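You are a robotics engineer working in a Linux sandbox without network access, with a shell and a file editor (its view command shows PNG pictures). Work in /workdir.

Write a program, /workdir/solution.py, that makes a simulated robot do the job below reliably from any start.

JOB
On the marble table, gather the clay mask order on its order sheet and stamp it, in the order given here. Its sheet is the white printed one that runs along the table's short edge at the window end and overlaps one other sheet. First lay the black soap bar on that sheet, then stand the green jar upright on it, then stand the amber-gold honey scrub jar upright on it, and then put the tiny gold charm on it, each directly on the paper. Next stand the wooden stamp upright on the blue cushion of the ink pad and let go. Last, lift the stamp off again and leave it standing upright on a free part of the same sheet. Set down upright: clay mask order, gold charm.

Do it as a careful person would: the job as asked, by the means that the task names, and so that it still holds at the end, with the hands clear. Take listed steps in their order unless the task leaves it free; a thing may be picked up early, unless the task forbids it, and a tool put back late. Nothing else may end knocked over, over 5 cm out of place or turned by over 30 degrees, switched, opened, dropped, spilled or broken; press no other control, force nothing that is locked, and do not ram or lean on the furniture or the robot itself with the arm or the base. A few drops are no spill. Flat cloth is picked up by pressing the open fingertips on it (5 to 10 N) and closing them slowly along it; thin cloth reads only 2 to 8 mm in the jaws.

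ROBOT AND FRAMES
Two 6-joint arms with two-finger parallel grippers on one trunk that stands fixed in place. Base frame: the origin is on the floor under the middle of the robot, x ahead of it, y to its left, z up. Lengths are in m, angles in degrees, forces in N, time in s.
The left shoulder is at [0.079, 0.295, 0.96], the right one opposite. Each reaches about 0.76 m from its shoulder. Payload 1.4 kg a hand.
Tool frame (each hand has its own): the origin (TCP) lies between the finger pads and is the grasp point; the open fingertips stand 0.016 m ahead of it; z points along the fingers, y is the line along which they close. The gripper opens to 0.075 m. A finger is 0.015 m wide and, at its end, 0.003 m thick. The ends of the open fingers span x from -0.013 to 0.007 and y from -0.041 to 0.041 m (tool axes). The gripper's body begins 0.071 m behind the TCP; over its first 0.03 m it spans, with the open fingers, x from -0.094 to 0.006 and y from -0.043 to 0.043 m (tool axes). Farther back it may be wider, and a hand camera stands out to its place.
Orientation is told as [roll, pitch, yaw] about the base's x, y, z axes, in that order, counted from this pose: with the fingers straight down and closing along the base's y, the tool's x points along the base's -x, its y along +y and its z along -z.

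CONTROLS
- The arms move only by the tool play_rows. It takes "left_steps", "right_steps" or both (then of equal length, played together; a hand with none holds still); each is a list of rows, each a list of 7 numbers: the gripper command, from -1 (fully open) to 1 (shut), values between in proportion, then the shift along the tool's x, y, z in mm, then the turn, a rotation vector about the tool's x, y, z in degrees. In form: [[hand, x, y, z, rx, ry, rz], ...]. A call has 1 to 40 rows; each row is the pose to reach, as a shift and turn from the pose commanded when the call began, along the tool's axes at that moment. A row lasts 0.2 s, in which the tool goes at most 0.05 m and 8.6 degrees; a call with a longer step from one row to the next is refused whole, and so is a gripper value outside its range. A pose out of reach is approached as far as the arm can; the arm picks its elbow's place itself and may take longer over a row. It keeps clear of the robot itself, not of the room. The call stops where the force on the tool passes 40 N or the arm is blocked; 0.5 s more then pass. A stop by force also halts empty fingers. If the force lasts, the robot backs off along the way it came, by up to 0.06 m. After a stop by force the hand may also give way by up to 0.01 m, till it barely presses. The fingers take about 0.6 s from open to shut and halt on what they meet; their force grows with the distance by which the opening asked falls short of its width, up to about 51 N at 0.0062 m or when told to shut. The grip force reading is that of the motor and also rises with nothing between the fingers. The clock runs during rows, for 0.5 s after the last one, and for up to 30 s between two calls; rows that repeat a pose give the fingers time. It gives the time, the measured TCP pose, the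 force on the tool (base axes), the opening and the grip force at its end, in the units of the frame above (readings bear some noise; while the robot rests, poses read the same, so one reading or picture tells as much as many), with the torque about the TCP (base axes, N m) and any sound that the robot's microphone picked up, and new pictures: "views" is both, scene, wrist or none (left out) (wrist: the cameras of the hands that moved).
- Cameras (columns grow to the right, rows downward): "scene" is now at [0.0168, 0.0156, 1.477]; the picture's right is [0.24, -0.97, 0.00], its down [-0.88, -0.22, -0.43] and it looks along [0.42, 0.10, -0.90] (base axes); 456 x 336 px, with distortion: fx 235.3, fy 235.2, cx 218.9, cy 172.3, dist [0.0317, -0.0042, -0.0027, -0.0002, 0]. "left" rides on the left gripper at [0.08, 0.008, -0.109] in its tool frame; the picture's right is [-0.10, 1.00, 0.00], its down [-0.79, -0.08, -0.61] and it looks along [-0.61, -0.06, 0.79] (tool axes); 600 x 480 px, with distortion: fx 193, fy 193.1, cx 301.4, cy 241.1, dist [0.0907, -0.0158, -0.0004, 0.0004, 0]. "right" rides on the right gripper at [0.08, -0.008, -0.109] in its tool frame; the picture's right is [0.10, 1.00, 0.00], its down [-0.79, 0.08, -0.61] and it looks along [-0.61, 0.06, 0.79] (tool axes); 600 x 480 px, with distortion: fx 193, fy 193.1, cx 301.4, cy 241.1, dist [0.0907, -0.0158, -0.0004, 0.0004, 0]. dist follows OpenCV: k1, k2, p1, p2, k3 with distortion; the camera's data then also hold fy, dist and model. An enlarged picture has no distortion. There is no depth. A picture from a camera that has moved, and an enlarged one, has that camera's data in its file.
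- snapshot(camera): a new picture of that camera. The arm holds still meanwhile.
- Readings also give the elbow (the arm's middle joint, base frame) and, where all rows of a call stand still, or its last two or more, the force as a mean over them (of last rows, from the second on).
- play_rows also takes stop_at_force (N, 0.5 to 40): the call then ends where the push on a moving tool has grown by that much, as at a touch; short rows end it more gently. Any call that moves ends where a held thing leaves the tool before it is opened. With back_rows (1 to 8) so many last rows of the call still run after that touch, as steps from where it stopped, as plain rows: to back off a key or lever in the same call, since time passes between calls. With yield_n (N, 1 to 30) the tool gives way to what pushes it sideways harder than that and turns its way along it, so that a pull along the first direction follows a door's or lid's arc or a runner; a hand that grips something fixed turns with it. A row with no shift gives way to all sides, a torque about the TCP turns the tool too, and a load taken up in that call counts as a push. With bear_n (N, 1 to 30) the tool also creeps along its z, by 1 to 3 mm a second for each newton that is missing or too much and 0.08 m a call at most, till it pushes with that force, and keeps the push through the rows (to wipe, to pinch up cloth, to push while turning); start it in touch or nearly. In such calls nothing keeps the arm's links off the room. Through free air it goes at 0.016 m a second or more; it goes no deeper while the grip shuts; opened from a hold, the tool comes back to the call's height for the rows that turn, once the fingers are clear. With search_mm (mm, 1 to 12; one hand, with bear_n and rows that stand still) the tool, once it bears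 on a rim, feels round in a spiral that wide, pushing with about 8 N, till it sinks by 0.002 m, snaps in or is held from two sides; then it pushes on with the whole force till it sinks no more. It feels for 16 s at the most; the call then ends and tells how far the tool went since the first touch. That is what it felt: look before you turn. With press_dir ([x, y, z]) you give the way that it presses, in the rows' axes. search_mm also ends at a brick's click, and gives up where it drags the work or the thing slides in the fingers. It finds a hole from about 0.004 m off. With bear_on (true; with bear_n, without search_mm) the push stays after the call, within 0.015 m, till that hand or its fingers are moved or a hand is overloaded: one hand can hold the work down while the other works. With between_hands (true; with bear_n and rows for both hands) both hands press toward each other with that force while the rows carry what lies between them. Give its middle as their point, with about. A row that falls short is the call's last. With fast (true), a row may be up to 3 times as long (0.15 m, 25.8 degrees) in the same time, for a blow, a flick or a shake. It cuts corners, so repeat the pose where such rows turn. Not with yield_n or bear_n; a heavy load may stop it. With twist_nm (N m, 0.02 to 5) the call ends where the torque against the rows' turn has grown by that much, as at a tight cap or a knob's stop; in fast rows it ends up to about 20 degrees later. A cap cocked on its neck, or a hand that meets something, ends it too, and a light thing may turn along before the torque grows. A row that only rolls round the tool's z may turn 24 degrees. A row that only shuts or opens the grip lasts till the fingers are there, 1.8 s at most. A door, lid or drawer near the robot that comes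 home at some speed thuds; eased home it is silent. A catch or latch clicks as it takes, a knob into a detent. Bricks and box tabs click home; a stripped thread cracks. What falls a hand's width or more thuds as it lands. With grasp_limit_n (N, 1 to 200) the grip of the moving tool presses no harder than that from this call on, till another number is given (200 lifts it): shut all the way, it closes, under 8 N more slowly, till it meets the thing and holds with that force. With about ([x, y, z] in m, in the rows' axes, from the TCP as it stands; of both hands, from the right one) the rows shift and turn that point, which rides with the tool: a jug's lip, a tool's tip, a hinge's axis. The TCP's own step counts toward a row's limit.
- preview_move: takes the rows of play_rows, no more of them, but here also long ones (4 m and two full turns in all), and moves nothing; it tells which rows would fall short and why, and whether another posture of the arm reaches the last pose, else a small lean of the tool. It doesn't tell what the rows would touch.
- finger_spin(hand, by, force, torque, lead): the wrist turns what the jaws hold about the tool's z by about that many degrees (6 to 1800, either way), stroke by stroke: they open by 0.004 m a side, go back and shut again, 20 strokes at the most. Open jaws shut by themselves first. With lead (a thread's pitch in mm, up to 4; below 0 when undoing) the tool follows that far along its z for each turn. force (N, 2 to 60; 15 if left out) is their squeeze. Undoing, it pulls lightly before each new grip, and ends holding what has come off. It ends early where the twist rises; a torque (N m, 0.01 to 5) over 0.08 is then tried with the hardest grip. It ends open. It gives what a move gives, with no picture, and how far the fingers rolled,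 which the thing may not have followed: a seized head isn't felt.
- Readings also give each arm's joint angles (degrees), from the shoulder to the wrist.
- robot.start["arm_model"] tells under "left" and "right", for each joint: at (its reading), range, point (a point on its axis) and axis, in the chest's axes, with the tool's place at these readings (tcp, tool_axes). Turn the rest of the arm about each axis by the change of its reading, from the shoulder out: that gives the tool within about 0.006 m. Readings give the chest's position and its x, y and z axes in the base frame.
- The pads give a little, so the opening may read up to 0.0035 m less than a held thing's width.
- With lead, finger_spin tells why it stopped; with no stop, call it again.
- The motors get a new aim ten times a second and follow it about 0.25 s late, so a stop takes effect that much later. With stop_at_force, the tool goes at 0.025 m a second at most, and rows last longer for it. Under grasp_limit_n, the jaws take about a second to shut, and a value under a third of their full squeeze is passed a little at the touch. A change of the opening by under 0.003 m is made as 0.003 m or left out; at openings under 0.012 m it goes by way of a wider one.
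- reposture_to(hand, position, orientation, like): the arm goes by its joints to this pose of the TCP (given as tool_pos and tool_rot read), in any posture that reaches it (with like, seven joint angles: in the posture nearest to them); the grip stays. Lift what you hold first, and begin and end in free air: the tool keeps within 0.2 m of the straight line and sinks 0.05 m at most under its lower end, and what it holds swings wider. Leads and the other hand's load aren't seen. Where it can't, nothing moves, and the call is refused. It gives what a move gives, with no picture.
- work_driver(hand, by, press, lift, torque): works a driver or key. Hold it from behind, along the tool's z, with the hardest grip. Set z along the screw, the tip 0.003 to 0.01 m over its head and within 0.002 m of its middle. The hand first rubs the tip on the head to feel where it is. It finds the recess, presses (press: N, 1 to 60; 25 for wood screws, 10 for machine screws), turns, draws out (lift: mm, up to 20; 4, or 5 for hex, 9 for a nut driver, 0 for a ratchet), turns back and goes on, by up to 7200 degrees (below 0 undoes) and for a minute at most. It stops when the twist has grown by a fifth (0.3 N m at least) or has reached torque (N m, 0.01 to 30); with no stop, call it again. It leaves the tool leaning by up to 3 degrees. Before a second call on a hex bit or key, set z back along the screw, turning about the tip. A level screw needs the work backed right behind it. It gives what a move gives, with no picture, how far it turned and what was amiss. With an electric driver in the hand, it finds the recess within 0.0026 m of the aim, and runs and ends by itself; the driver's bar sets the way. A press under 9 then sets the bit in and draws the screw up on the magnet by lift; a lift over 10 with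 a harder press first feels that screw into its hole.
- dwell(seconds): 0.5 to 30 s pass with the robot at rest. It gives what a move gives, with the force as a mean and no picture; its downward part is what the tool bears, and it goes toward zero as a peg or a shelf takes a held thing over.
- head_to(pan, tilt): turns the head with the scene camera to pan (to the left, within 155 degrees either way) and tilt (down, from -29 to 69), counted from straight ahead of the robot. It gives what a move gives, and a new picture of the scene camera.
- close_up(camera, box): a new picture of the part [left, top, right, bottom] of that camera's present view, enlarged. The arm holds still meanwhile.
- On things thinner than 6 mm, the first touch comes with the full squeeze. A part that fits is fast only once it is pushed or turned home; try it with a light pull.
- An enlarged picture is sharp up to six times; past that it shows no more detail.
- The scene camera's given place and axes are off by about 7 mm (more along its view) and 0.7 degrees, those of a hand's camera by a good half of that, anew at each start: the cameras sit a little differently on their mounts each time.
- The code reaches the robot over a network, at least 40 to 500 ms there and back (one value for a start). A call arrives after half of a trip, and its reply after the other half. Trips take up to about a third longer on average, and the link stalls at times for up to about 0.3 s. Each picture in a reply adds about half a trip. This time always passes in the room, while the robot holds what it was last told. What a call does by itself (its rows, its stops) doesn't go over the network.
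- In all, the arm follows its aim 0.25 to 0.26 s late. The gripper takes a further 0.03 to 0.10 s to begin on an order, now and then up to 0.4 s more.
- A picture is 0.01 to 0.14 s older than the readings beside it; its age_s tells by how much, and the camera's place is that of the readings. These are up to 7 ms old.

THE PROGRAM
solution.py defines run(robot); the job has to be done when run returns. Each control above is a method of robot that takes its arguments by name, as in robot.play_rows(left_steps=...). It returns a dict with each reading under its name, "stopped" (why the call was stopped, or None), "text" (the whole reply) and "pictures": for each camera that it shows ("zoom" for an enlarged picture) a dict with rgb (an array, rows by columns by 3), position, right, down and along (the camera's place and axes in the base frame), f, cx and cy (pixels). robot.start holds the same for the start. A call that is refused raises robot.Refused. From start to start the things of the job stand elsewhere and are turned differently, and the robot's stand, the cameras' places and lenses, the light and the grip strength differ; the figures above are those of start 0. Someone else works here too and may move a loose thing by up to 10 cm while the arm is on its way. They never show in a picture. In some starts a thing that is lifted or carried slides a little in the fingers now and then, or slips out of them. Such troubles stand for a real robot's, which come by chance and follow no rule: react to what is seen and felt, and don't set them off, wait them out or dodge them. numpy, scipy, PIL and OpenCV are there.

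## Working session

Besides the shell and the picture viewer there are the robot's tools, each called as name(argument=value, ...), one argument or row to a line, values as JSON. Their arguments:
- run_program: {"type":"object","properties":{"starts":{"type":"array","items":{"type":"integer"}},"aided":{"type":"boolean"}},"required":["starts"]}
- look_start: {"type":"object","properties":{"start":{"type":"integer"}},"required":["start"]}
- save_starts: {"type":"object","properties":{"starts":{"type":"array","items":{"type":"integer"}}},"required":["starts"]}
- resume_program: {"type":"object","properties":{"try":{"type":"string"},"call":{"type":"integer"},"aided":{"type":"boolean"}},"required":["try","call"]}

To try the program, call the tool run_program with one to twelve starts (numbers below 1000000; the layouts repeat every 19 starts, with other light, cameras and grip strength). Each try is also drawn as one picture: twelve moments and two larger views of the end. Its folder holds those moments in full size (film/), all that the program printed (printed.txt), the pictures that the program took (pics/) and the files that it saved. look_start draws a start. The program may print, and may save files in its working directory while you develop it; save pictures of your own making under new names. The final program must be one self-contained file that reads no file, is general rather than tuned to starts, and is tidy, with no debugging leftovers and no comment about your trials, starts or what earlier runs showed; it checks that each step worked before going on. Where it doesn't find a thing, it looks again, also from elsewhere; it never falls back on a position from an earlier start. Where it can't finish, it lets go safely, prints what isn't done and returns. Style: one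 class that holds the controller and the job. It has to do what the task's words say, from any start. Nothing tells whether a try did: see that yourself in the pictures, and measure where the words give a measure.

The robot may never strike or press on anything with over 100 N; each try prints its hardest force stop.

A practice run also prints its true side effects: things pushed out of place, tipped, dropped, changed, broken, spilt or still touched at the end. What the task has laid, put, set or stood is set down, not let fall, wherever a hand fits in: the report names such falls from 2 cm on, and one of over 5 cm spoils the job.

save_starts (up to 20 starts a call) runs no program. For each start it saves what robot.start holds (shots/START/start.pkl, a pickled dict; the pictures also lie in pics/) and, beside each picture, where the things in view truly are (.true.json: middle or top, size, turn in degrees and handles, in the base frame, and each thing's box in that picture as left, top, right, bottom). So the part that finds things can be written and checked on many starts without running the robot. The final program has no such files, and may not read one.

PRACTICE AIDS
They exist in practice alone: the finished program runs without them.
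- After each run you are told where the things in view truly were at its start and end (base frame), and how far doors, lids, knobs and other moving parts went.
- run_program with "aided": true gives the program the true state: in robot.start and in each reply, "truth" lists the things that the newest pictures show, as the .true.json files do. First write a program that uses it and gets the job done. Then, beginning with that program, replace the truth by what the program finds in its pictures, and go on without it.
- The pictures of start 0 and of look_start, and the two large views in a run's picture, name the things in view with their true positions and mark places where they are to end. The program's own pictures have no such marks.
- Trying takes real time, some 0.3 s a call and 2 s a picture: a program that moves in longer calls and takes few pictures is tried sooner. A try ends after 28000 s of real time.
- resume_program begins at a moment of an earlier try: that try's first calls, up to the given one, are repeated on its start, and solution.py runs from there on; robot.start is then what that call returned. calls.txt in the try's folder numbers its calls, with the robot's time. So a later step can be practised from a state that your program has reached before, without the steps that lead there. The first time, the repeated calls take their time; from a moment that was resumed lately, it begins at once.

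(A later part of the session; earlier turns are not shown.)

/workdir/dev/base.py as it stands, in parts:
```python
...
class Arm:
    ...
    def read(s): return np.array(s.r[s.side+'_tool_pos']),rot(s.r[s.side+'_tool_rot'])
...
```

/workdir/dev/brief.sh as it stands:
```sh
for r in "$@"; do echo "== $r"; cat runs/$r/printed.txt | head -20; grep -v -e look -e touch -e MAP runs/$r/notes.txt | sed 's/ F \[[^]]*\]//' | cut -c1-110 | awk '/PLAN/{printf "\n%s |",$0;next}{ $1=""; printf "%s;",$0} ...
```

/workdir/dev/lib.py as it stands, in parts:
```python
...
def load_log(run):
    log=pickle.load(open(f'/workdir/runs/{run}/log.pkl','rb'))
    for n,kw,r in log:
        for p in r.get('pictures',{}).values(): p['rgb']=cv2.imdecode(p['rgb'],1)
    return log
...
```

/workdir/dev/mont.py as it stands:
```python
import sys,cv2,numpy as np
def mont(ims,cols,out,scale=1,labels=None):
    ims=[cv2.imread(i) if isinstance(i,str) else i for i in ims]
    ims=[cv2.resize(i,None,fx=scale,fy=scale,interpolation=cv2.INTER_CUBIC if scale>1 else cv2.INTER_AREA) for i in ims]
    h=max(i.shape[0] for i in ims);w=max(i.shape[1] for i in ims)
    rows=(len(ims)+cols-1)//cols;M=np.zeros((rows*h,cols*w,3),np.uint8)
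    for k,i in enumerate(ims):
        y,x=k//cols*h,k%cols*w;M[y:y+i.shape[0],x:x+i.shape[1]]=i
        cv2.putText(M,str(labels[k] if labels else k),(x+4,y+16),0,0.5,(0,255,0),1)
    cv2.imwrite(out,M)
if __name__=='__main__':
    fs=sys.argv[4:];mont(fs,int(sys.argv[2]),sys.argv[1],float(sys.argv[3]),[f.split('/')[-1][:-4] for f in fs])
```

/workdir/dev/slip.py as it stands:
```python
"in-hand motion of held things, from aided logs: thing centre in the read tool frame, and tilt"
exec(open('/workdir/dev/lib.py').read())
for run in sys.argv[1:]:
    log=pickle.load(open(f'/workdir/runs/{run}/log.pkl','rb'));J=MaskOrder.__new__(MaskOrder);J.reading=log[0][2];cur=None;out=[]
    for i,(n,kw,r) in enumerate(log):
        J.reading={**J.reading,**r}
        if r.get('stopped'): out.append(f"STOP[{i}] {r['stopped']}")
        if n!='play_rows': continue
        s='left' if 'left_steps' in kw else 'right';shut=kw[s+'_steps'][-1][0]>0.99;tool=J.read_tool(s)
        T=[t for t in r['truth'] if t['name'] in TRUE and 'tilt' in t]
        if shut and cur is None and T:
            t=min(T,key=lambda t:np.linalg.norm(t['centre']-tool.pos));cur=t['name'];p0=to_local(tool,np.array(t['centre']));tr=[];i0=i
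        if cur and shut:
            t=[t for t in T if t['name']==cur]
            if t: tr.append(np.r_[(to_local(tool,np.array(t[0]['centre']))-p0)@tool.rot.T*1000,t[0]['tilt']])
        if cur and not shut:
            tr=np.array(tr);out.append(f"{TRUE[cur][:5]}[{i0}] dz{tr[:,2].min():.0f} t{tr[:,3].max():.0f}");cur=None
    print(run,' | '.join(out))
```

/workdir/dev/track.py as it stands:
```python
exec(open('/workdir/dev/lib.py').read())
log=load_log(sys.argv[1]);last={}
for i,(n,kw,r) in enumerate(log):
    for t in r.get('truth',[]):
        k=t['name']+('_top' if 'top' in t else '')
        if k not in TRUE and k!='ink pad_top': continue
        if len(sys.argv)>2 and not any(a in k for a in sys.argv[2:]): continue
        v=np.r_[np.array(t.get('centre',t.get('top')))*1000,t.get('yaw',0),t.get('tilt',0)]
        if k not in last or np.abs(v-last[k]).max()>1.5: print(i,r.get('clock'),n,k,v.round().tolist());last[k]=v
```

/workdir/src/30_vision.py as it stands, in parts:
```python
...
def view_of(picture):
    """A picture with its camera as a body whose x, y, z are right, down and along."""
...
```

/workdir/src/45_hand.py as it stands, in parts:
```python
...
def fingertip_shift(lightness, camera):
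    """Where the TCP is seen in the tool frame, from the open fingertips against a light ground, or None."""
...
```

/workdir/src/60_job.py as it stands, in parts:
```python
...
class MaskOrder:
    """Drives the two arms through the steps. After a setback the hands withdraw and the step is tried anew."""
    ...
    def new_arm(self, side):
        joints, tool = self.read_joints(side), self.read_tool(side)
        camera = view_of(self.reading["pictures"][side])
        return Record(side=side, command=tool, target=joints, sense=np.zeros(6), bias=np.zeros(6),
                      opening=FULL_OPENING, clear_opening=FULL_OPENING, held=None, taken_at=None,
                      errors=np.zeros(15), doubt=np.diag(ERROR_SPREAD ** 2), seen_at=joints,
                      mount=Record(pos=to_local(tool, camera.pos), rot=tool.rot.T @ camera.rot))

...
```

run_program(
  starts=[38,39,40,41,42,43,44,45],
  aided=true,
)

```text
start 38: the program ran to its end; ended at 425 s after 201 calls; force stops 0; side effects: none; picture: runs/039_start38/film.png
truly, at the start (base frame, m): soap bar middle [0.608, -0.16, 0.772], turned -173.0 degrees; clay mask order sheet middle [0.563, 0.092, 0.76], its own corners [[0.536, 0.271, 0.76], [0.385, 0.126, 0.76], [0.591, -0.088, 0.76], [0.742, 0.058, 0.76]], 100% lying open; clay mask jar middle [0.46, -0.021, 0.784], turned -135.0 degrees; scrub jar middle [0.396, 0.042, 0.786], turned -135.0 degrees; small gold charm middle [0.663, -0.045, 0.769], turned -175.0 degrees; rubber stamp middle [0.45, 0.252, 0.798], turned -35.0 degrees; ink pad top [0.347, 0.137, 0.774], turned 53.0 degrees; ink pad middle [0.318, 0.158, 0.768], turned 53.0 degrees; jar lid middle [0.396, 0.042, 0.809], turned -135.0 degrees; jar lid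 middle [0.46, -0.021, 0.805], turned -135.0 degrees; jar lid middle [0.456, 0.407, 0.807], turned -120.0 degrees; cream jar middle [0.456, 0.407, 0.785], turned -120.0 degrees
truly, at the end (base frame, m): soap bar middle [0.599, -0.008, 0.772], turned -130.0 degrees; clay mask order sheet middle [0.551, 0.084, 0.76], its own corners [[0.495, 0.257, 0.76], [0.369, 0.09, 0.76], [0.606, -0.089, 0.76], [0.732, 0.079, 0.76]], 100% lying open; clay mask jar middle [0.537, 0.038, 0.785], turned -119.0 degrees; scrub jar middle [0.501, 0.179, 0.787], turned -114.0 degrees; small gold charm middle [0.46, 0.062, 0.77], turned -174.0 degrees; rubber stamp middle [0.454, 0.134, 0.799], turned -139.0 degrees; ink pad top [0.347, 0.136, 0.774], turned 53.0 degrees; jar lid middle [0.456, 0.407, 0.807], turned -120.0 degrees; cream jar middle [0.456, 0.407, 0.785], turned -120.0 degrees; ink pad middle [0.318, 0.158, 0.768], turned 53.0 degrees

start 39: the program ran to its end; ended at 397 s after 196 calls; force stops 0; side effects: none; picture: runs/039_start39/film.png
truly, at the start (base frame, m): soap bar middle [0.74, -0.298, 0.772], turned -162.0 degrees; clay mask order sheet middle [0.634, 0.021, 0.76], its own corners [[0.607, 0.201, 0.76], [0.455, 0.055, 0.76], [0.662, -0.159, 0.76], [0.813, -0.013, 0.76]], 100% lying open; clay mask jar middle [0.53, -0.092, 0.784], turned -135.0 degrees; scrub jar middle [0.467, -0.028, 0.786], turned -135.0 degrees; rubber stamp middle [0.494, 0.235, 0.798], turned 134.0 degrees; ink pad top [0.351, 0.147, 0.774], turned -87.0 degrees; ink pad middle [0.387, 0.148, 0.768], turned -87.0 degrees; jar lid middle [0.467, -0.028, 0.809], turned -135.0 degrees; jar lid middle [0.527, 0.336, 0.807], turned -120.0 degrees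; cream jar middle [0.527, 0.336, 0.785], turned -120.0 degrees; jar lid middle [0.53, -0.092, 0.805], turned -135.0 degrees
truly, at the end (base frame, m): soap bar middle [0.658, -0.078, 0.772], turned -138.0 degrees; clay mask order sheet middle [0.634, 0.024, 0.76], its own corners [[0.615, 0.205, 0.76], [0.457, 0.066, 0.76], [0.653, -0.157, 0.76], [0.811, -0.018, 0.76]], 100% lying open; clay mask jar middle [0.608, -0.018, 0.785], turned -144.0 degrees; scrub jar middle [0.608, 0.127, 0.787], turned -117.0 degrees; small gold charm middle [0.553, 0.017, 0.77], turned 136.0 degrees; rubber stamp middle [0.544, 0.062, 0.799], turned 92.0 degrees; ink pad top [0.352, 0.147, 0.774], turned -87.0 degrees; jar lid middle [0.527, 0.336, 0.807], turned -120.0 degrees; cream jar middle [0.527, 0.336, 0.785], turned -120.0 degrees; ink pad middle [0.388, 0.149, 0.768], turned -87.0 degrees

start 40: the program ran to its end; ended at 356 s after 185 calls; force stops 0; side effects: none; picture: runs/039_start40/film.png
truly, at the start (base frame, m): soap bar middle [0.664, -0.206, 0.772], turned -65.0 degrees; clay mask order sheet middle [0.599, 0.056, 0.76], its own corners [[0.571, 0.236, 0.76], [0.42, 0.09, 0.76], [0.626, -0.123, 0.76], [0.777, 0.022, 0.76]], 100% lying open; clay mask jar middle [0.495, -0.057, 0.784], turned -135.0 degrees; scrub jar middle [0.431, 0.007, 0.786], turned -135.0 degrees; small gold charm middle [0.573, -0.12, 0.769], turned 159.0 degrees; rubber stamp middle [0.467, 0.273, 0.798], turned -117.0 degrees; ink pad top [0.335, 0.133, 0.774], turned -139.0 degrees; ink pad middle [0.359, 0.106, 0.768], turned -139.0 degrees; jar lid middle [0.431, 0.007, 0.809], turned -135.0 degrees; jar lid middle [0.491, 0.371, 0.807], turned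 -120.0 degrees; cream jar middle [0.491, 0.371, 0.785], turned -120.0 degrees; jar lid middle [0.495, -0.057, 0.805], turned -135.0 degrees
truly, at the end (base frame, m): soap bar middle [0.625, -0.032, 0.772], turned -39.0 degrees; clay mask order sheet middle [0.599, 0.056, 0.76], its own corners [[0.572, 0.236, 0.76], [0.42, 0.091, 0.76], [0.626, -0.123, 0.76], [0.777, 0.022, 0.76]], 100% lying open; clay mask jar middle [0.552, 0.038, 0.785], turned -140.0 degrees; scrub jar middle [0.583, 0.165, 0.787], turned -144.0 degrees; small gold charm middle [0.499, 0.13, 0.77], turned 170.0 degrees; rubber stamp middle [0.51, 0.085, 0.799], turned -142.0 degrees; ink pad top [0.335, 0.134, 0.774], turned -139.0 degrees; jar lid middle [0.491, 0.371, 0.807], turned -120.0 degrees; cream jar middle [0.491, 0.371, 0.785], turned -120.0 degrees

start 41: the program ran to its end; ended at 415 s after 192 calls; force stops 0; side effects: none; picture: runs/039_start41/film.png
truly, at the start (base frame, m): soap bar middle [0.72, -0.178, 0.772], turned 8.0 degrees; clay mask order sheet middle [0.634, 0.092, 0.76], its own corners [[0.607, 0.272, 0.76], [0.455, 0.126, 0.76], [0.662, -0.088, 0.76], [0.813, 0.058, 0.76]], 100% lying open; clay mask jar middle [0.53, -0.021, 0.784], turned -135.0 degrees; scrub jar middle [0.467, 0.043, 0.786], turned -135.0 degrees; small gold charm middle [0.629, -0.113, 0.769], turned -108.0 degrees; rubber stamp middle [0.449, 0.303, 0.798], turned 62.0 degrees; ink pad top [0.371, 0.23, 0.774], turned -145.0 degrees; ink pad middle [0.392, 0.201, 0.768], turned -145.0 degrees; jar lid middle [0.467, 0.043, 0.809], turned -135.0 degrees; jar lid middle [0.527, 0.407, 0.807], turned -120.0 degrees; cream jar middle [0.527, 0.407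, 0.785], turned -120.0 degrees; jar lid middle [0.53, -0.021, 0.805], turned -135.0 degrees
truly, at the end (base frame, m): soap bar middle [0.66, -0.006, 0.772], turned 38.0 degrees; clay mask order sheet middle [0.631, 0.085, 0.76], its own corners [[0.608, 0.266, 0.76], [0.453, 0.124, 0.76], [0.653, -0.095, 0.76], [0.808, 0.046, 0.76]], 100% lying open; clay mask jar middle [0.597, 0.052, 0.785], turned -130.0 degrees; scrub jar middle [0.563, 0.112, 0.787], turned -120.0 degrees; small gold charm middle [0.505, 0.121, 0.77], turned -111.0 degrees; rubber stamp middle [0.592, 0.194, 0.799], turned 41.0 degrees; ink pad top [0.371, 0.23, 0.774], turned -145.0 degrees; jar lid middle [0.527, 0.407, 0.807], turned -120.0 degrees; cream jar middle [0.527, 0.407, 0.785], turned -120.0 degrees; ink pad middle [0.392, 0.201, 0.768], turned -145.0 degrees

start 42: the program ran to its end; ended at 378 s after 187 calls; force stops 0; side effects: none; picture: runs/039_start42/film.png
truly, at the start (base frame, m): soap bar middle [0.655, -0.261, 0.772], turned 16.0 degrees; clay mask order sheet middle [0.599, -0.014, 0.76], its own corners [[0.571, 0.165, 0.76], [0.42, 0.02, 0.76], [0.626, -0.194, 0.76], [0.777, -0.048, 0.76]], 100% lying open; clay mask jar middle [0.495, -0.127, 0.784], turned -135.0 degrees; scrub jar middle [0.431, -0.064, 0.786], turned -135.0 degrees; small gold charm middle [0.591, -0.211, 0.769], turned 27.0 degrees; rubber stamp middle [0.44, 0.136, 0.798], turned 131.0 degrees; ink pad top [0.286, 0.147, 0.774], turned -149.0 degrees; ink pad middle [0.304, 0.116, 0.768], turned -149.0 degrees; jar lid middle [0.431, -0.064, 0.809], turned -135.0 degrees; jar lid middle [0.495, -0.127, 0.805], turned -135.0 degrees; jar lid middle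 [0.491, 0.301, 0.807], turned -120.0 degrees; cream jar middle [0.491, 0.301, 0.785], turned -120.0 degrees
truly, at the end (base frame, m): soap bar middle [0.624, -0.102, 0.772], turned -25.0 degrees; clay mask order sheet middle [0.599, -0.014, 0.76], its own corners [[0.572, 0.166, 0.76], [0.421, 0.021, 0.76], [0.627, -0.194, 0.76], [0.778, -0.048, 0.76]], 100% lying open; clay mask jar middle [0.566, 0.079, 0.785], turned -135.0 degrees; scrub jar middle [0.551, -0.024, 0.787], turned -143.0 degrees; small gold charm middle [0.503, -0.008, 0.77], turned 43.0 degrees; rubber stamp middle [0.504, 0.041, 0.799], turned -142.0 degrees; ink pad top [0.286, 0.148, 0.774], turned -149.0 degrees; jar lid middle [0.491, 0.301, 0.807], turned -120.0 degrees; cream jar middle [0.491, 0.301, 0.785], turned -120.0 degrees; ink pad middle [0.304, 0.117, 0.768], turned -149.0 degrees

start 43: the program ran to its end; ended at 570 s after 245 calls; force stops 0; side effects: none; picture: runs/039_start43/film.png
truly, at the start (base frame, m): soap bar middle [0.66, -0.247, 0.772], turned -30.0 degrees; clay mask order sheet middle [0.563, 0.021, 0.76], its own corners [[0.536, 0.201, 0.76], [0.385, 0.055, 0.76], [0.591, -0.159, 0.76], [0.742, -0.013, 0.76]], 100% lying open; clay mask jar middle [0.46, -0.092, 0.784], turned -135.0 degrees; scrub jar middle [0.396, -0.028, 0.786], turned -135.0 degrees; small gold charm middle [0.539, -0.172, 0.769], turned 177.0 degrees; rubber stamp middle [0.469, 0.21, 0.798], turned -58.0 degrees; ink pad top [0.286, 0.047, 0.774], turned -45.0 degrees; ink pad middle [0.312, 0.073, 0.768], turned -45.0 degrees; jar lid middle [0.396, -0.028, 0.809], turned -135.0 degrees; jar lid middle [0.46, -0.092, 0.805], turned -135.0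 degrees; jar lid middle [0.456, 0.336, 0.807], turned -120.0 degrees; cream jar middle [0.456, 0.336, 0.785], turned -120.0 degrees
truly, at the end (base frame, m): soap bar middle [0.583, -0.061, 0.772], turned -35.0 degrees; clay mask order sheet middle [0.557, 0.021, 0.76], its own corners [[0.532, 0.202, 0.76], [0.379, 0.059, 0.76], [0.581, -0.159, 0.76], [0.735, -0.016, 0.76]], 100% lying open; clay mask jar middle [0.502, -0.01, 0.785], turned -139.0 degrees; scrub jar middle [0.521, 0.116, 0.787], turned -125.0 degrees; small gold charm middle [0.46, 0.097, 0.77], turned -162.0 degrees; rubber stamp middle [0.448, 0.057, 0.799], turned -45.0 degrees; ink pad top [0.285, 0.045, 0.774], turned -47.0 degrees; jar lid middle [0.456, 0.336, 0.807], turned -120.0 degrees; cream jar middle [0.456, 0.336, 0.785], turned -120.0 degrees
Setback: the right arm stopped: stopped in row 6 (right hand): the held thing left the tool; the commanded pose is now the measured one.
Setback: the charm is not where it was.
Setback: the fingers shut to 0 mm on the stamp.

start 44: the program ran to its end; ended at 428 s after 194 calls; force stops 0; side effects: none; picture: runs/039_start44/film.png
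truly, at the start (base frame, m): soap bar middle [0.651, -0.211, 0.772], turned 15.0 degrees; clay mask order sheet middle [0.599, 0.056, 0.76], its own corners [[0.571, 0.236, 0.76], [0.42, 0.09, 0.76], [0.626, -0.123, 0.76], [0.777, 0.022, 0.76]], 100% lying open; clay mask jar middle [0.495, -0.057, 0.784], turned -135.0 degrees; scrub jar middle [0.431, 0.007, 0.786], turned -135.0 degrees; rubber stamp middle [0.455, 0.203, 0.798], turned -85.0 degrees; ink pad top [0.331, 0.151, 0.774], turned -146.0 degrees; ink pad middle [0.351, 0.121, 0.768], turned -146.0 degrees; jar lid middle [0.431, 0.007, 0.809], turned -135.0 degrees; jar lid middle [0.495, -0.057, 0.805], turned -135.0 degrees; jar lid middle [0.491, 0.371, 0.807], turned -120.0 degrees; cream jar middle [0.491, 0.371, 0.785], turned -120.0 degrees
truly, at the end (base frame, m): soap bar middle [0.612, -0.025, 0.772], turned 42.0 degrees; clay mask order sheet middle [0.599, 0.057, 0.76], its own corners [[0.573, 0.237, 0.76], [0.421, 0.092, 0.76], [0.625, -0.123, 0.76], [0.778, 0.021, 0.76]], 100% lying open; clay mask jar middle [0.558, 0.141, 0.785], turned -117.0 degrees; scrub jar middle [0.559, 0.028, 0.787], turned -127.0 degrees; small gold charm middle [0.485, 0.113, 0.77], turned 94.0 degrees; rubber stamp middle [0.514, 0.073, 0.799], turned -125.0 degrees; ink pad top [0.333, 0.151, 0.774], turned -146.0 degrees; jar lid middle [0.491, 0.371, 0.807], turned -120.0 degrees; cream jar middle [0.491, 0.371, 0.785], turned -120.0 degrees

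start 45: the program ran to its end; ended at 353 s after 187 calls; force stops 0; side effects: none; picture: runs/039_start45/film.png
truly, at the start (base frame, m): soap bar middle [0.506, -0.24, 0.772], turned -39.0 degrees; clay mask order sheet middle [0.663, 0.016, 0.76], its own corners [[0.771, 0.163, 0.76], [0.561, 0.167, 0.76], [0.555, -0.13, 0.76], [0.765, -0.134, 0.76]], 100% lying open; clay mask jar middle [0.51, 0.01, 0.784], turned 180.0 degrees; scrub jar middle [0.51, 0.1, 0.786], turned 180.0 degrees; small gold charm middle [0.514, -0.124, 0.769], turned 69.0 degrees; rubber stamp middle [0.663, 0.288, 0.798], turned -142.0 degrees; ink pad top [0.519, 0.244, 0.774], turned -10.0 degrees; jar lid middle [0.51, 0.1, 0.809], turned 180.0 degrees; jar lid middle [0.51, 0.01, 0.805], turned 180.0 degrees; ink pad middle [0.525, 0.28, 0.768], turned -10.0 degrees
truly, at the end (base frame, m): soap bar middle [0.614, -0.078, 0.772], turned 4.0 degrees; clay mask order sheet middle [0.664, 0.016, 0.76], its own corners [[0.773, 0.161, 0.76], [0.563, 0.167, 0.76], [0.555, -0.13, 0.76], [0.765, -0.135, 0.76]], 100% lying open; clay mask jar middle [0.617, 0.007, 0.785], turned -169.0 degrees; scrub jar middle [0.689, 0.109, 0.787], turned -177.0 degrees; small gold charm middle [0.597, 0.067, 0.77], turned 74.0 degrees; rubber stamp middle [0.626, 0.123, 0.799], turned 166.0 degrees; ink pad top [0.52, 0.244, 0.774], turned -10.0 degrees
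```

```bash
cd /workdir; bash dev/brief.sh 039_start43 039_start38; python3 dev/track.py 039_start43 | awk '$1>0' | head -90; python3 dev/slip.py 039_start{38,39,40,41,42,43,44,45}
```

```text
== 039_start43
Setback: the right arm stopped: stopped in row 6 (right hand): the held thing left the tool; the commanded pose is now the measured one.
Setback: the charm is not where it was.
Setback: the fingers shut to 0 mm on the stamp.

[21] PLAN soap right cost 2.6 tilt 39 to [587.52 -70.29] | at[3.6 2.7 4.6] w 0.0751 0.0; at[ 2.8 -0.5 4.6] w 0.0751 0.0; grip[ 6.1 -1.8 6.4] w 0.0551 21.0; the right arm stopped: stopped in row 6 (right hand): the held thing left the tool; the commanded pose; open [0. 0. 0.] w 0.0751 0.1;
[48] PLAN soap right cost 2.3 tilt 40 to [579.21 -61.63] | at[0.9 1.2 1.9] w 0.0751 0.0; grip[-0.3 0.1 -1. ] w 0.0562 20.9; down[4.6 1.5 0.4] w 0.0559 26.7; open [0. 0. 0.] w 0.0748 0.1;
[79] PLAN green jar left cost 0.5 tilt 29 to [512.92 0.68] | at[ 2.1 -3.3 4.1] w 0.0751 0.0; grip[ 2.8 -3.7 2.5] w 0.0373 21.7; down[-0.8 0.7 0.2] w 0.0367 25.2; open [0. 0. 0.] w 0.0745 0.0;
[105] PLAN amber jar left cost 0.7 tilt 18 to [526.48 127.5 ] | at[ 0.4 0.4 -0.1] w 0.0745 0.1; grip[ 0.6 0.8 -2.5] w 0.0424 21.6; down[ 1. -0.2 -1.4] w 0.0424 20.6; open [0. 0. 0.] w 0.0751 0.2;
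[132] PLAN charm right cost 1.2 tilt 37 to [466.22 104.37] | the charm is not where it was; search ('charm', array([ 503.74, -131.44, 760. ]), 0.9);
[146] PLAN charm right cost 0.8 tilt 31 to [457.43 96.2 ] | at[ 0.8 0.1 -0.8] w 0.0316 0.0; grip[ 2.4 -0.1 -0.1] w 0.0078 10.7; down[0.3 2.9 0.1] w 0.007 6.9; open [0. 0. 0.] w 0.0321 0.1;
[174] PLAN stamp left cost 1.8 tilt 2 to [287.71 50.11] | at[ 0.3 -1.4 3.3] w 0.0548 0.0; grip[0.8 0.7 0.8] w 0.0281 21.3; down[ 1.4 -0.6 -0.3] w 0.0281 21.3; open [0. 0. 0.] w 0.0551 0.0;
[200] PLAN stamp left cost 0.7 tilt 18 to [447.79 53.71] | at[-0.1 -0.5 4.8] w 0.0551 0.0; grip[ 6.6 -2.8 5. ] w 0.0 42.3; the fingers shut to 0 mm on the stamp; open [0. 0. 0.] w 0.0548 0.1;
[219] PLAN stamp right cost 0.7 tilt 29 to [447.79 53.71] | at[-0.2 0.3 1.6] w 0.0551 0.0; grip[-1.4 -1.4 -1.4] w 0.0275 20.9; down[ 0.3 4.9 -0.5] w 0.0275 20.9; open [0. 0. 0.] w 0.0545 0.0;
== 039_start38

[23] PLAN soap right cost 2.3 tilt 44 to [599.78 -10.15] | at[ 0.8 -0. 1.6] w 0.0751 0.0; grip[ 2. -0.3 0.3] w 0.0548 23.5; down[2.2 1.1 1.8] w 0.0548 23.2; open [0. 0. 0.] w 0.0751 0.0;
[53] PLAN green jar left cost 0.4 tilt 22 to [540.97 48.75] | at[-0. 1. -2.2] w 0.0751 0.1; grip[-0. -0.1 -3.2] w 0.0516 24.3; down[ 4.8 -1.3 2.1] w 0.0516 24.2; open [0. 0. 0.] w 0.0751 0.1;
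[80] PLAN amber jar left cost 0.7 tilt 15 to [534.76 193.11] | at[-1.1 -0.7 -0.2] w 0.0751 0.1; grip[-1.3 -1.7 -1.8] w 0.0516 24.7; down[ 0.3 0.4 -0.5] w 0.0516 24.5; open [0. 0. 0.] w 0.0745 0.1;
[107] PLAN charm right cost 1.6 tilt 46 to [473.62 83.73] | at[-0. -1.9 4.5] w 0.0319 0.0; at[-0.1 -1.3 1.4] w 0.0319 0.0; grip[ 1.7 -0.4 3.2] w 0.0061 11.7; down[-0.1 -0. -3.7] w 0.0061 12.3; open [0. 0. 0.] w 0.0322 0.1;
[143] PLAN stamp left cost 2.8 tilt 8 to [352.98 137.86] | at[ 0.2 -0.5 0.8] w 0.0545 0.1; grip[ 1. 1.3 -0.9] w 0.0273 24.8; down[0.8 0.5 0.2] w 0.0273 24.5; open [0. 0. 0.] w 0.0554 0.0;
[169] PLAN stamp left cost 0.4 tilt 5 to [457.46 134.92] | at[-1.6 -0.3 0.4] w 0.0554 0.1; grip[-1. -0.3 0.1] w 0.0273 23.4; down[ 0.8 -1.2 -1.6] w 0.0273 23.3; open [0. 0. 0.] w 0.0554 0.0; search ('amber jar', array([506.3 , 179.32, 760. ]), 0.76); search ('charm', array([466.19, 61.39, 760. ]), 0.67);
34 89.9 play_rows soap bar [662.0, -245.0, 772.0, -29.0, 0.0]
35 91.9 play_rows soap bar [654.0, -246.0, 793.0, -29.0, 2.0]
36 95.2 play_rows soap bar [653.0, -217.0, 772.0, -29.0, 0.0]
57 142.9 play_rows soap bar [650.0, -216.0, 803.0, -29.0, 1.0]
58 144.5 play_rows soap bar [655.0, -213.0, 814.0, -28.0, 0.0]
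59 148.0 play_rows soap bar [580.0, -61.0, 813.0, -37.0, 0.0]
61 151.0 play_rows soap bar [578.0, -63.0, 784.0, -37.0, 0.0]
62 152.6 play_rows soap bar [577.0, -63.0, 778.0, -37.0, 1.0]
63 154.6 play_rows soap bar [578.0, -63.0, 772.0, -37.0, 0.0]
64 156.5 play_rows soap bar [584.0, -62.0, 773.0, -37.0, 1.0]
64 156.5 play_rows clay mask order sheet [562.0, 23.0, 760.0, 0.0, 0.0]
65 159.0 play_rows clay mask order sheet [556.0, 23.0, 760.0, 0.0, 0.0]
66 160.8 play_rows soap bar [581.0, -62.0, 772.0, -35.0, 0.0]
68 173.5 play_rows soap bar [582.0, -60.0, 772.0, -34.0, 0.0]
87 219.9 play_rows clay mask jar [451.0, -99.0, 784.0, -143.0, 0.0]
88 221.9 play_rows clay mask jar [446.0, -94.0, 806.0, -143.0, 0.0]
89 224.7 play_rows clay mask jar [497.0, -8.0, 802.0, -139.0, 1.0]
91 227.5 play_rows clay mask jar [507.0, -13.0, 804.0, -138.0, 2.0]
92 229.3 play_rows clay mask jar [502.0, -10.0, 791.0, -139.0, 1.0]
93 231.1 play_rows clay mask jar [502.0, -10.0, 785.0, -139.0, 0.0]
113 277.1 play_rows scrub jar [388.0, -36.0, 786.0, -139.0, 0.0]
114 279.7 play_rows scrub jar [386.0, -34.0, 850.0, -139.0, 1.0]
115 281.5 play_rows scrub jar [388.0, -38.0, 861.0, -139.0, 0.0]
116 285.7 play_rows scrub jar [518.0, 106.0, 862.0, -126.0, 1.0]
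118 289.5 play_rows scrub jar [519.0, 115.0, 802.0, -125.0, 0.0]
119 291.1 play_rows scrub jar [520.0, 116.0, 796.0, -125.0, 0.0]
120 292.8 play_rows scrub jar [520.0, 116.0, 788.0, -125.0, 0.0]
135 328.4 play_rows small gold charm [502.0, -135.0, 769.0, -180.0, 0.0]
156 379.7 play_rows small gold charm [505.0, -135.0, 769.0, -178.0, 0.0]
157 382.5 play_rows small gold charm [501.0, -135.0, 840.0, -178.0, 2.0]
158 386.9 play_rows small gold charm [459.0, 92.0, 838.0, -163.0, 2.0]
160 390.6 play_rows small gold charm [457.0, 93.0, 785.0, -163.0, 2.0]
161 392.4 play_rows small gold charm [462.0, 100.0, 782.0, -162.0, 4.0]
162 394.1 play_rows small gold charm [458.0, 96.0, 770.0, -162.0, 1.0]
163 395.9 play_rows small gold charm [460.0, 97.0, 769.0, -162.0, 0.0]
167 402.7 play_rows clay mask order sheet [557.0, 21.0, 760.0, 0.0, 0.0]
182 438.7 play_rows rubber stamp [457.0, 207.0, 799.0, -46.0, 0.0]
183 440.9 play_rows rubber stamp [456.0, 208.0, 836.0, -46.0, 0.0]
184 445.4 play_rows rubber stamp [275.0, 45.0, 837.0, -32.0, 1.0]
186 448.0 play_rows rubber stamp [275.0, 44.0, 826.0, -32.0, 1.0]
187 449.6 play_rows rubber stamp [278.0, 41.0, 821.0, -32.0, 1.0]
188 451.4 play_rows rubber stamp [277.0, 42.0, 813.0, -32.0, 1.0]
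206 489.6 play_rows rubber stamp [282.0, 40.0, 816.0, -32.0, 8.0]
208 494.9 play_rows rubber stamp [275.0, 38.0, 813.0, -38.0, 7.0]
208 494.9 play_rows ink pad_top [285.0, 45.0, 774.0, -47.0, 0.0]
208 494.9 play_rows ink pad [311.0, 70.0, 768.0, -47.0, 0.0]
210 498.2 play_rows rubber stamp [277.0, 41.0, 812.0, -34.0, 0.0]
228 538.1 play_rows rubber stamp [278.0, 42.0, 835.0, -34.0, 0.0]
229 541.9 play_rows rubber stamp [444.0, 54.0, 838.0, -45.0, 0.0]
231 544.8 play_rows rubber stamp [448.0, 49.0, 813.0, -45.0, 0.0]
232 546.4 play_rows rubber stamp [448.0, 51.0, 809.0, -45.0, 1.0]
233 548.1 play_rows rubber stamp [447.0, 50.0, 802.0, -45.0, 1.0]
234 549.9 play_rows rubber stamp [448.0, 55.0, 799.0, -45.0, 2.0]
236 553.0 play_rows rubber stamp [448.0, 56.0, 799.0, -45.0, 0.0]
039_start38 soap[31] dz-3 t2 | green[61] dz-1 t2 | amber[88] dz-1 t1 | charm[124] dz-4 t3 | stamp[151] dz-2 t1 | stamp[177] dz-1 t1
039_start39 soap[40] dz-2 t1 | green[70] dz-2 t2 | amber[97] dz-1 t1 | charm[126] dz-6 t2 | stamp[152] dz-2 t2 | stamp[178] dz-2 t2
039_start40 soap[29] dz-3 t2 | green[59] dz-1 t2 | amber[86] dz-1 t2 | charm[115] dz-4 t2 | stamp[141] dz-2 t1 | stamp[167] dz-1 t1
039_start41 soap[31] dz-2 t1 | green[61] dz-1 t1 | amber[87] dz-1 t1 | charm[122] dz-4 t1 | stamp[148] dz-2 t1 | stamp[174] dz-2 t1
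039_start42 soap[33] dz-2 t1 | green[63] dz-1 t1 | amber[89] dz-2 t1 | charm[117] dz-2 t1 | stamp[143] dz-2 t3 | stamp[169] dz-1 t2
039_start43 STOP[36] stopped in row 6 (right hand): the held thing left the tool; the commanded pose is now the measured one | soap[34] dz-27 t2 | soap[56] dz-3 t1 | green[87] dz-1 t2 | amber[113] dz-1 t1 | charm[156] dz-4 t4 | stamp[182] dz-3 t1 | stamp[208] dz-0 t7 | stamp[227] dz-0 t2
039_start44 soap[33] dz-4 t1 | green[68] dz-1 t1 | amber[95] dz-0 t2 | charm[124] dz-6 t1 | stamp[150] dz-1 t2 | stamp[176] dz-2 t2
039_start45 soap[31] dz-8 t2 | green[61] dz-4 t2 | amber[88] dz-2 t2 | charm[117] dz-1 t1 | stamp[143] dz-1 t2 | stamp[169] dz-2 t2
```

View /workdir/runs/039_start43/film.png

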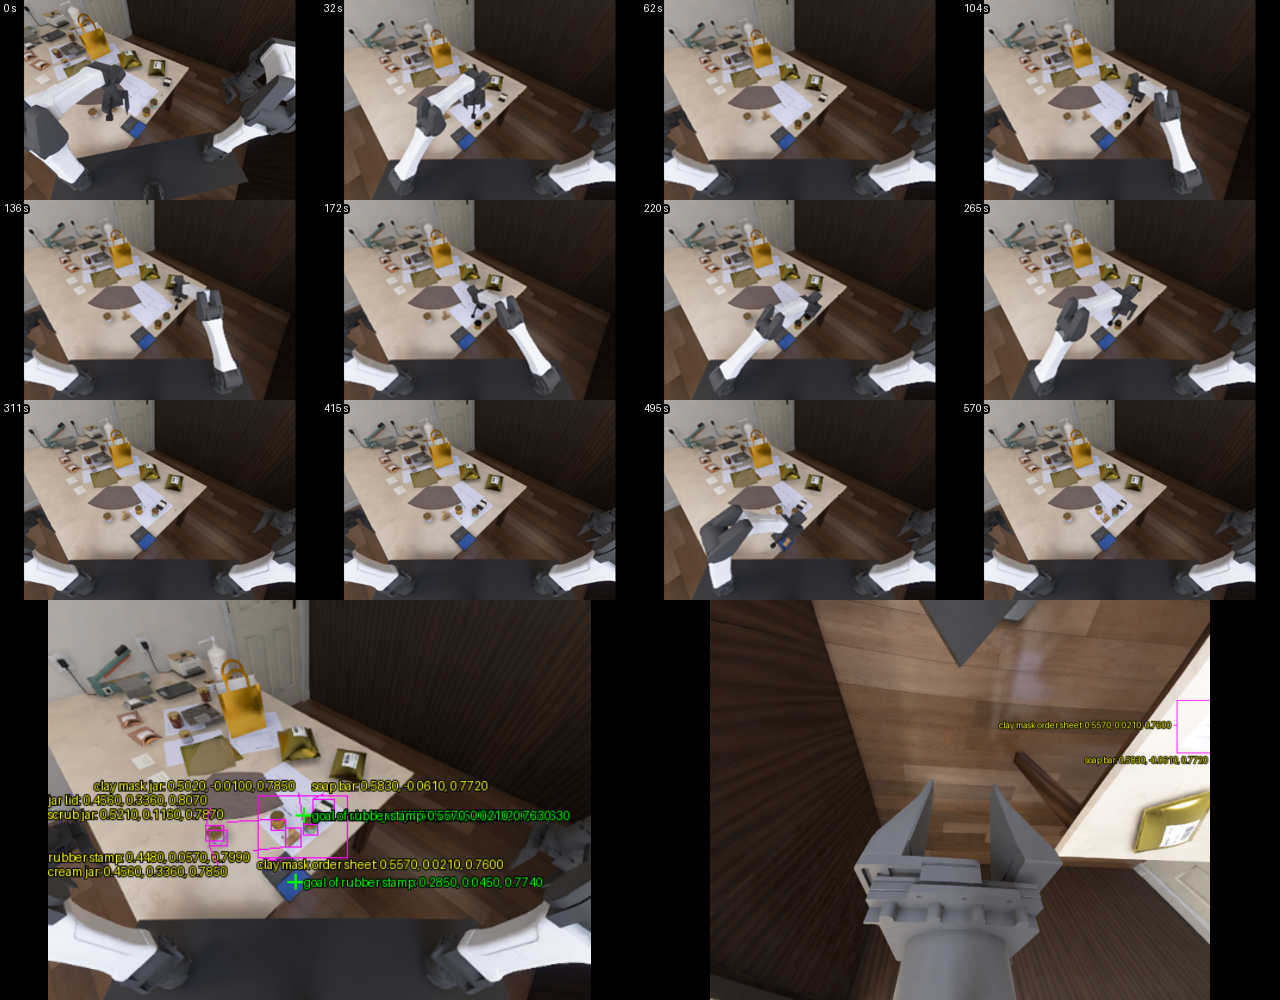

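```bash
cd /workdir; cat dev/lib.py; grep -n -e look -e PLAN -e MAP runs/039_start43/notes.txt | cut -c1-220 | sed -n 1,40p
```

```text
import glob,pickle,sys,time
for _f in sorted(glob.glob('/workdir/src/[0-9]*.py')): exec(compile(open(_f).read(),_f,'exec'))
sys.path.insert(0,'/workdir/dev')
from mont import mont
np.set_printoptions(precision=4,suppress=True,linewidth=200)
def draw(view,things,scale=1,fit=True):
    im=np.clip(view.rgb[...,::-1],0,255).astype(np.uint8).copy()
    im[view.blind>0]=im[view.blind>0]//2+np.array([40,0,0],np.uint8)
    im=cv2.resize(im,None,fx=scale,fy=scale,interpolation=cv2.INTER_CUBIC)
    line=outline(view,things)
    if len(line.points):
        off,seen=edge_offsets(view,line,3)
        for p,o,s in zip(line.pixels,off,seen):
            q=((p+0.5)*scale-0.5)*8
            cv2.circle(im,(int(q[0]),int(q[1])),6,(0,255,0) if s and abs(o)<1.2 else (0,0,255),-1,cv2.LINE_AA,3)
    return im
TRUE={'soap bar':'soap','clay mask jar':'green jar','scrub jar':'amber jar','cream jar':'cream jar','small gold charm':'charm','rubber stamp':'stamp','ink pad':'ink pad','clay mask order sheet':'order sheet'}
def truth_of(replies):
    T={}
    for r in replies:
        for t in r.get('truth',[]):
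            n=TRUE.get(t['name'])
            if n=='ink pad':
                if 'top' in t: T[n]=(np.array(t['top']),t['yaw'])
            elif n: T[n]=(np.array(t['centre']),t.get('yaw',0))
    return T
def load_log(run):
    log=pickle.load(open(f'/workdir/runs/{run}/log.pkl','rb'))
    for n,kw,r in log:
        for p in r.get('pictures',{}).values(): p['rgb']=cv2.imdecode(p['rgb'],1)
    return log
class Replay:
    class Refused(Exception): pass
    def __init__(s,run): s.log=load_log(run);s.start=s.log[0][2];s.i=0
    def __getattr__(s,name):
        def f(**kw):
            s.i+=1
            if s.i>=len(s.log): raise EOFError
            n,k,r=s.log[s.i];assert n==name,(s.i,n,name);return r
        return f
    def truth(s,upto=None): return truth_of([r for _,_,r in s.log[:upto]])
1:[7] MAP ink p(288,50 0.78 0.8) green(461,-89 0.93 0.8) amber(397,-25 0.93 0.8) cream(457,339 0.95 0.9) soap(661,-245 0.81 0.9) stamp(470,213 0.94 0.9) charm(540,-171 0.90 1.0) sheet 1.0
2:[21] PLAN soap right cost 2.6 tilt 39 to [587.52 -70.29]
3:[23]  look 0.92 [0.6 0.  0.1] [0.3 0.4 1. ] table 0.9/136 other 0.9/21 soap 0.9/114 [0.3 0. ]
4:[25]  look 0.78 [-0.  0.  0.] [ 0.6 -0.5  0.4] table 0.7/119 order 0.8/15 other 0.0/1 soap 0.8/105 [ 0.4 -0.6]
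5:[28]  look 0.81 [ 0.  -0.   0.1] [ 0.   0.4 -0.2] table 0.7/110 order 1.0/24 soap 0.9/95 [ 0.1 -0.3]
7:[30]  look 0.78 [0.  0.2 0.1] [-0.5  0.7 -1.2] table 0.7/121 order 0.8/13 other 0.0/1 soap 0.9/105 [0.2 0.1]
8:[33]  look 0.78 [ 0.  -0.1 -0. ] [ 0.2 -0.4  1.1] table 0.7/111 order 0.9/15 soap 0.8/100 [-0.3 -0.1]
13:[48] MAP ink p(288,50 1.05 0.8) green(461,-89 1.20 0.8) amber(397,-25 1.21 0.8) cream(457,339 1.23 0.9) soap(653,-214 0.82 0.9) stamp(470,213 1.21 0.9) charm(540,-170 1.18 1.0) sheet 1.0
14:[48] PLAN soap right cost 2.3 tilt 40 to [579.21 -61.63]
15:[50]  look 0.85 [-0.1  0.   0. ] [-0.4 -0.3 -0.4] table 0.8/147 order 0.9/19 other 0.8/57 soap 0.9/126 [ 0.3 -0.5]
16:[52]  look 0.79 [-0.1 -0.1 -0.1] [ 0.1 -1.   0.2] table 0.7/127 order 1.0/49 other 0.8/47 soap 0.9/102 [-0.2 -0.1]
17:[55]  look 0.77 [-0.  0.  0.] [0.1 1.1 0. ] table 0.6/122 order 1.0/57 other 0.8/40 soap 0.9/96 [ 0.  -0.3]
20:[60]  look 0.76 [-0.4 -0.1 -0.2] [ 1.2  0.3 -0.4] table 0.7/103 order 1.0/49 other 0.5/116 green 1.0/81 charm 1.0/14 
24:[79] MAP ink p(288,50 1.04 0.8) green(461,-89 1.20 0.9) amber(397,-26 1.21 0.8) cream(457,339 1.23 0.9) soap(582,-58 1.12 1.0) stamp(470,213 1.21 0.9) charm(540,-170 1.18 1.0) sheet 1.0
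25:[79] PLAN green jar left cost 0.5 tilt 29 to [512.92   0.68]
26:[81]  look 0.8 [0.6 0.2 0.1] [ 0.3 10.6 -3.8] table 0.8/105 order 1.0/63 other 0.5/109 green 0.9/156 amber 1.0/50 soap 0.8/89 charm 1.0/7 [ 0.5 -1.3]
27:[83]  look 0.81 [-0.1 -0.  -0. ] [ 0.5  1.  -0.6] table 0.9/97 order 0.9/53 other 0.6/80 green 0.8/157 amber 0.9/48 soap 0.8/82 charm 0.8/8 [-0.1  0.2]
28:[86]  look 0.79 [-0.1  0.  -0.2] [-1.4 -1.4 -0.6] table 0.7/75 order 0.9/24 other 0.6/54 green 0.7/141 amber 1.0/70 soap 0.9/57 [-0.8  0.3]
31:[90]  look 0.68 [-0.1  0.  -0.2] [-0.7 -0.6  0.8] table 0.7/87 order 0.8/54 other 0.4/120 place 1.0/28 amber 0.9/92 charm 1.0/8 
35:[105] MAP ink p(288,50 1.05 0.8) green(502,-7 0.93 0.8) amber(397,-25 1.21 0.8) cream(457,339 1.24 0.9) soap(582,-58 1.11 1.0) stamp(470,213 1.22 0.9) charm(540,-170 1.19 1.0) sheet 1.0
36:[105] PLAN amber jar left cost 0.7 tilt 18 to [526.48 127.5 ]
37:[107]  look 0.8 [-0.  -0.3  0.5] [2.8 0.5 0.3] table 0.8/96 order 1.0/97 other 0.4/82 place 0.9/54 green 0.8/97 amber 0.9/153 soap 0.6/32 charm 1.0/5 [-0.3 -0.2]
38:[109]  look 0.74 [-0.1 -0.1  0. ] [ 0.6 -0.6  0.2] table 0.8/90 order 1.0/112 other 0.3/60 place 0.9/42 ink p 0.5/47 green 0.4/54 amber 0.9/155 soap 0.4/31 charm 1.0/5 [ 0.5 -0.4]
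39:[112]  look 0.63 [ 0.1 -0.   0. ] [ 1.   0.8 -0. ] table 0.5/79 order 1.0/78 other 0.2/49 place 1.0/21 ink p 0.5/39 green 0.2/24 amber 0.8/164 soap 0.1/34 charm 1.0/6 [-0.1 -0. ]
42:[117]  look 0.81 [-0.6  0.1 -0.4] [-1.1 -7.   1.5] table 0.7/104 order 1.0/133 other 0.0/22 place 0.9/111 green 0.8/134 soap 0.8/54 stamp 0.9/12 charm 1.0/10 
46:[132] MAP ink p(288,50 1.04 0.8) green(502,-7 1.19 0.9) amber(521,119 1.13 0.7) cream(457,339 1.23 0.9) soap(582,-58 1.11 1.0) stamp(470,213 1.22 0.9) charm(540,-170 1.18 1.0) sheet 1.0
47:[132] PLAN charm right cost 1.2 tilt 37 to [466.22 104.37]
48:[134]  look 0.88 [ 0.1 -0.2 -0. ] [ 0.4 -1.6  0.2] table 0.9/217 order 1.0/125 other 0.6/40 place 1.0/89 green 0.8/128 amber 0.8/79 soap 1.0/66 stamp 0.6/34 charm 1.0/16 [-0.5  0.7]
49:[136]  look 0.84 [ 0.  -0.1  0. ] [ 1.1  0.4 -0. ] table 0.9/227 order 0.9/104 other 0.2/16 place 0.9/52 green 0.8/122 amber 0.8/79 soap 1.0/48 stamp 0.9/19 charm 0.0/14 [0. 0.]
51:[143] MAP ink p(288,50 1.04 0.8) green(502,-7 1.19 0.9) amber(521,119 1.18 0.7) cream(457,339 1.23 0.9) soap(582,-58 1.11 1.0) stamp(470,213 1.21 0.9) charm(504,-132 0.90 1.0) sheet 1.0
53:[146] PLAN charm right cost 0.8 tilt 31 to [457.43  96.2 ]
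54:[148]  look 0.89 [-0.1  0.   0.1] [ 0.3 -0.8 -0.1] table 0.9/223 order 1.0/162 other 0.6/31 place 1.0/83 ink p 0.8/12 green 0.8/96 amber 0.8/78 cream 0.8/36 soap 0.9/62 stamp 0.9/83 charm 1.0/10 [-0.1  0.1]
55:[150]  look 0.86 [-0.1 -0.1  0.1] [ 0.3 -0.   0.2] table 0.9/199 order 0.9/126 other 0.5/24 place 0.9/50 green 0.8/95 amber 0.8/74 cream 0.9/15 soap 0.8/46 stamp 0.9/90 charm 1.0/11 [ 0.1 -0. ]
57:[155]  look 0.85 [-0.  -0.1  0.1] [0.5 0.4 0.5] table 0.9/187 order 1.0/102 other 0.7/17 place 0.9/22 green 0.6/89 amber 0.7/62 cream 0.2/5 soap 0.9/26 stamp 0.9/68 charm 1.0/12 [ 0.1 -0.2]
60:[159]  look 0.83 [-0.4  0.1 -0. ] [ 0.3 -2.3 -3.5] table 0.8/121 order 0.8/105 other 0.7/97 place 0.9/37 ink p 0.9/68 green 1.0/174 amber 0.7/55 cream 0.7/71 soap 0.7/74 stamp 1.0/72 
64:[174] MAP ink p(288,50 1.04 0.8) green(502,-7 1.19 0.8) amber(522,118 1.18 0.7) cream(457,339 1.23 0.9) soap(583,-59 1.11 1.0) stamp(470,213 1.21 0.9) charm(461,100 0.93 1.0) sheet 1.0
65:[174] PLAN stamp left cost 1.8 tilt 2 to [287.71  50.11]
66:[176]  look 0.82 [ 0.  -0.5  0.3] [ 7.8 -0.3  1.4] table 0.9/49 order 1.0/91 other 0.4/29 place 0.9/134 ink p 0.8/220 green 0.6/28 amber 0.8/43 cream 0.8/71 stamp 0.8/77 charm 1.0/9 [0.7 0.3]
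67:[178]  look 0.83 [-0.   0.1  0. ] [ 0.9 -0.2  0.3] table 1.0/38 order 0.9/72 other 0.1/7 place 0.8/111 ink p 0.8/221 amber 0.8/46 cream 0.9/93 stamp 0.8/82 charm 0.4/9 [0.1 0.3]
68:[181]  look 0.78 [ 0.1  0.  -0.1] [ 0.1 -0.1  0.8] table 1.0/41 order 0.8/76 other 0.0/8 place 0.7/85 ink p 0.8/149 amber 0.3/50 cream 0.9/60 stamp 0.9/108 charm 0.0/5 [0.4 0.6]
```

```bash
cd /workdir; cat > dev/tips.py <<'EOF'
"fingertip shift found at calibration, per run"
exec(open('/workdir/dev/lib.py').read())
ims=[]
for run in sys.argv[1:]:
    log=load_log(run);J=MaskOrder.__new__(MaskOrder);J.reading=log[0][2];out=[]
    for side in ('left','right'):
        arm=J.new_arm(side);L=0.;k=0;o=[]
        for n,kw,r in log[1:]:
            if n=='snapshot' and kw['camera']==side:
                v=view_of(r['pictures'][side]);L=np.maximum(L,v.rgb.mean(-1));cam=Record(**{**vars(v),**vars(arm.mount)})
                s=fingertip_shift(L,cam);s1=fingertip_shift(v.rgb.mean(-1),cam)
                o.append(f"{None if s is None else (s*1000).round(1)}/{None if s1 is None else (s1*1000).round(1)}")
                if len(sys.argv)==2: ims.append(cv2.resize(v.rgb[170:300,200:400,::-1].astype(np.uint8),None,fx=2,fy=2,interpolation=cv2.INTER_CUBIC))
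                k+=1
                if k==3: break
        out.append(side[0]+' '+' '.join(o))
    print(run,' | '.join(out))
if ims: cv2.imwrite('/tmp/tips.png',np.vstack([np.hstack(ims[:3]),np.hstack(ims[3:])]))
EOF
python3 dev/tips.py 039_start{38,39,40,41,42,43,44,45}; python3 dev/tips.py 039_start43
```

```text
039_start38 l None/None [ 0.1 -1.8 -1.6]/[ 0.1 -1.7 -1.6] [ 0.1 -1.8 -1.6]/[ 0.1 -1.8 -1.6] | r [-1.7 -3.1  5. ]/[-1.7 -3.1  5. ] [-1.6 -3.1  4.7]/[-1.6 -3.2  4.7] [-1.6 -3.1  4.7]/[-1.7 -3.1  4.8]
039_start39 l None/None None/None [ 3.2 -0.  -2.3]/[ 3.1 -0.  -2.3] | r None/None [-1.9  0.3  2.1]/[-1.8  0.3  2. ] [-1.8  0.2  2. ]/[-1.7  0.3  1.8]
039_start40 l [-2.5  1.1  3.9]/[-2.5  1.1  3.9] [-2.6  1.1  4.2]/[-2.6  1.1  4.1] [-2.5  1.1  4. ]/[-2.4  1.1  3.8] | r [-2.4 -0.3 -0.2]/[-2.4 -0.3 -0.2] [-2.  -0.1 -0.8]/None [-1.9 -0.1 -0.9]/[-2.  -0.2 -1.2]
039_start41 l [ 3.1  0.7 -0.1]/[ 3.1  0.7 -0.1] [3.1 0.8 0.2]/[3.1 0.8 0.2] [3.  0.8 0.3]/[3.  0.8 0.3] | r None/None [-1.2 -1.3  1.2]/[-1.2 -1.3  1.2] [-1.2 -1.3  1.2]/None
039_start42 l None/None None/None [ 0.3 -1.7  1.1]/[ 0.2 -1.7  1. ] | r [ 2.1  1.8 -2.8]/[ 2.1  1.8 -2.8] [ 2.1  1.8 -2.8]/[ 2.4  1.9 -2.7] [ 2.1  1.8 -2.8]/[ 2.1  1.8 -3. ]
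039_start43 l [ 17.5  10.4 -21.2]/[ 17.5  10.4 -21.2] [-1.  -1.9 12.4]/[-0.9 -1.8 12.2] [-1.1 -1.8 12.6]/[ 17.2  10.2 -20.9] | r [-2.8  2.   4.5]/[-2.8  2.   4.5] [-2.8  2.1  4.7]/None [-2.8  2.   4.5]/[-2.9  2.1  4.5]
039_start44 l None/None [ 4.4 -2.6 -7.2]/[ 4.4 -2.6 -7.3] [ 4.4 -2.6 -7.2]/[ 17.8   7.  -30.1] | r None/None [ 0.2 -2.1 -1.2]/None [ 0.2 -2.1 -1.2]/[ 0.2 -2.1 -1.5]
039_start45 l None/None [-0.4 -0.6 -0.6]/None [-0.4 -0.6 -0.6]/[-0.3 -0.6 -0.6] | r [ 1.9 -1.   0.3]/[ 1.9 -1.   0.3] [ 1.8 -1.1  0.7]/[ 1.8 -1.1  0.5] [ 1.8 -1.1  0.7]/None
039_start43 l [ 17.5  10.4 -21.2]/[ 17.5  10.4 -21.2] [-1.  -1.9 12.4]/[-0.9 -1.8 12.2] [-1.1 -1.8 12.6]/[ 17.2  10.2 -20.9] | r [-2.8  2.   4.5]/[-2.8  2.   4.5] [-2.8  2.1  4.7]/None [-2.8  2.   4.5]/[-2.9  2.1  4.5]
```

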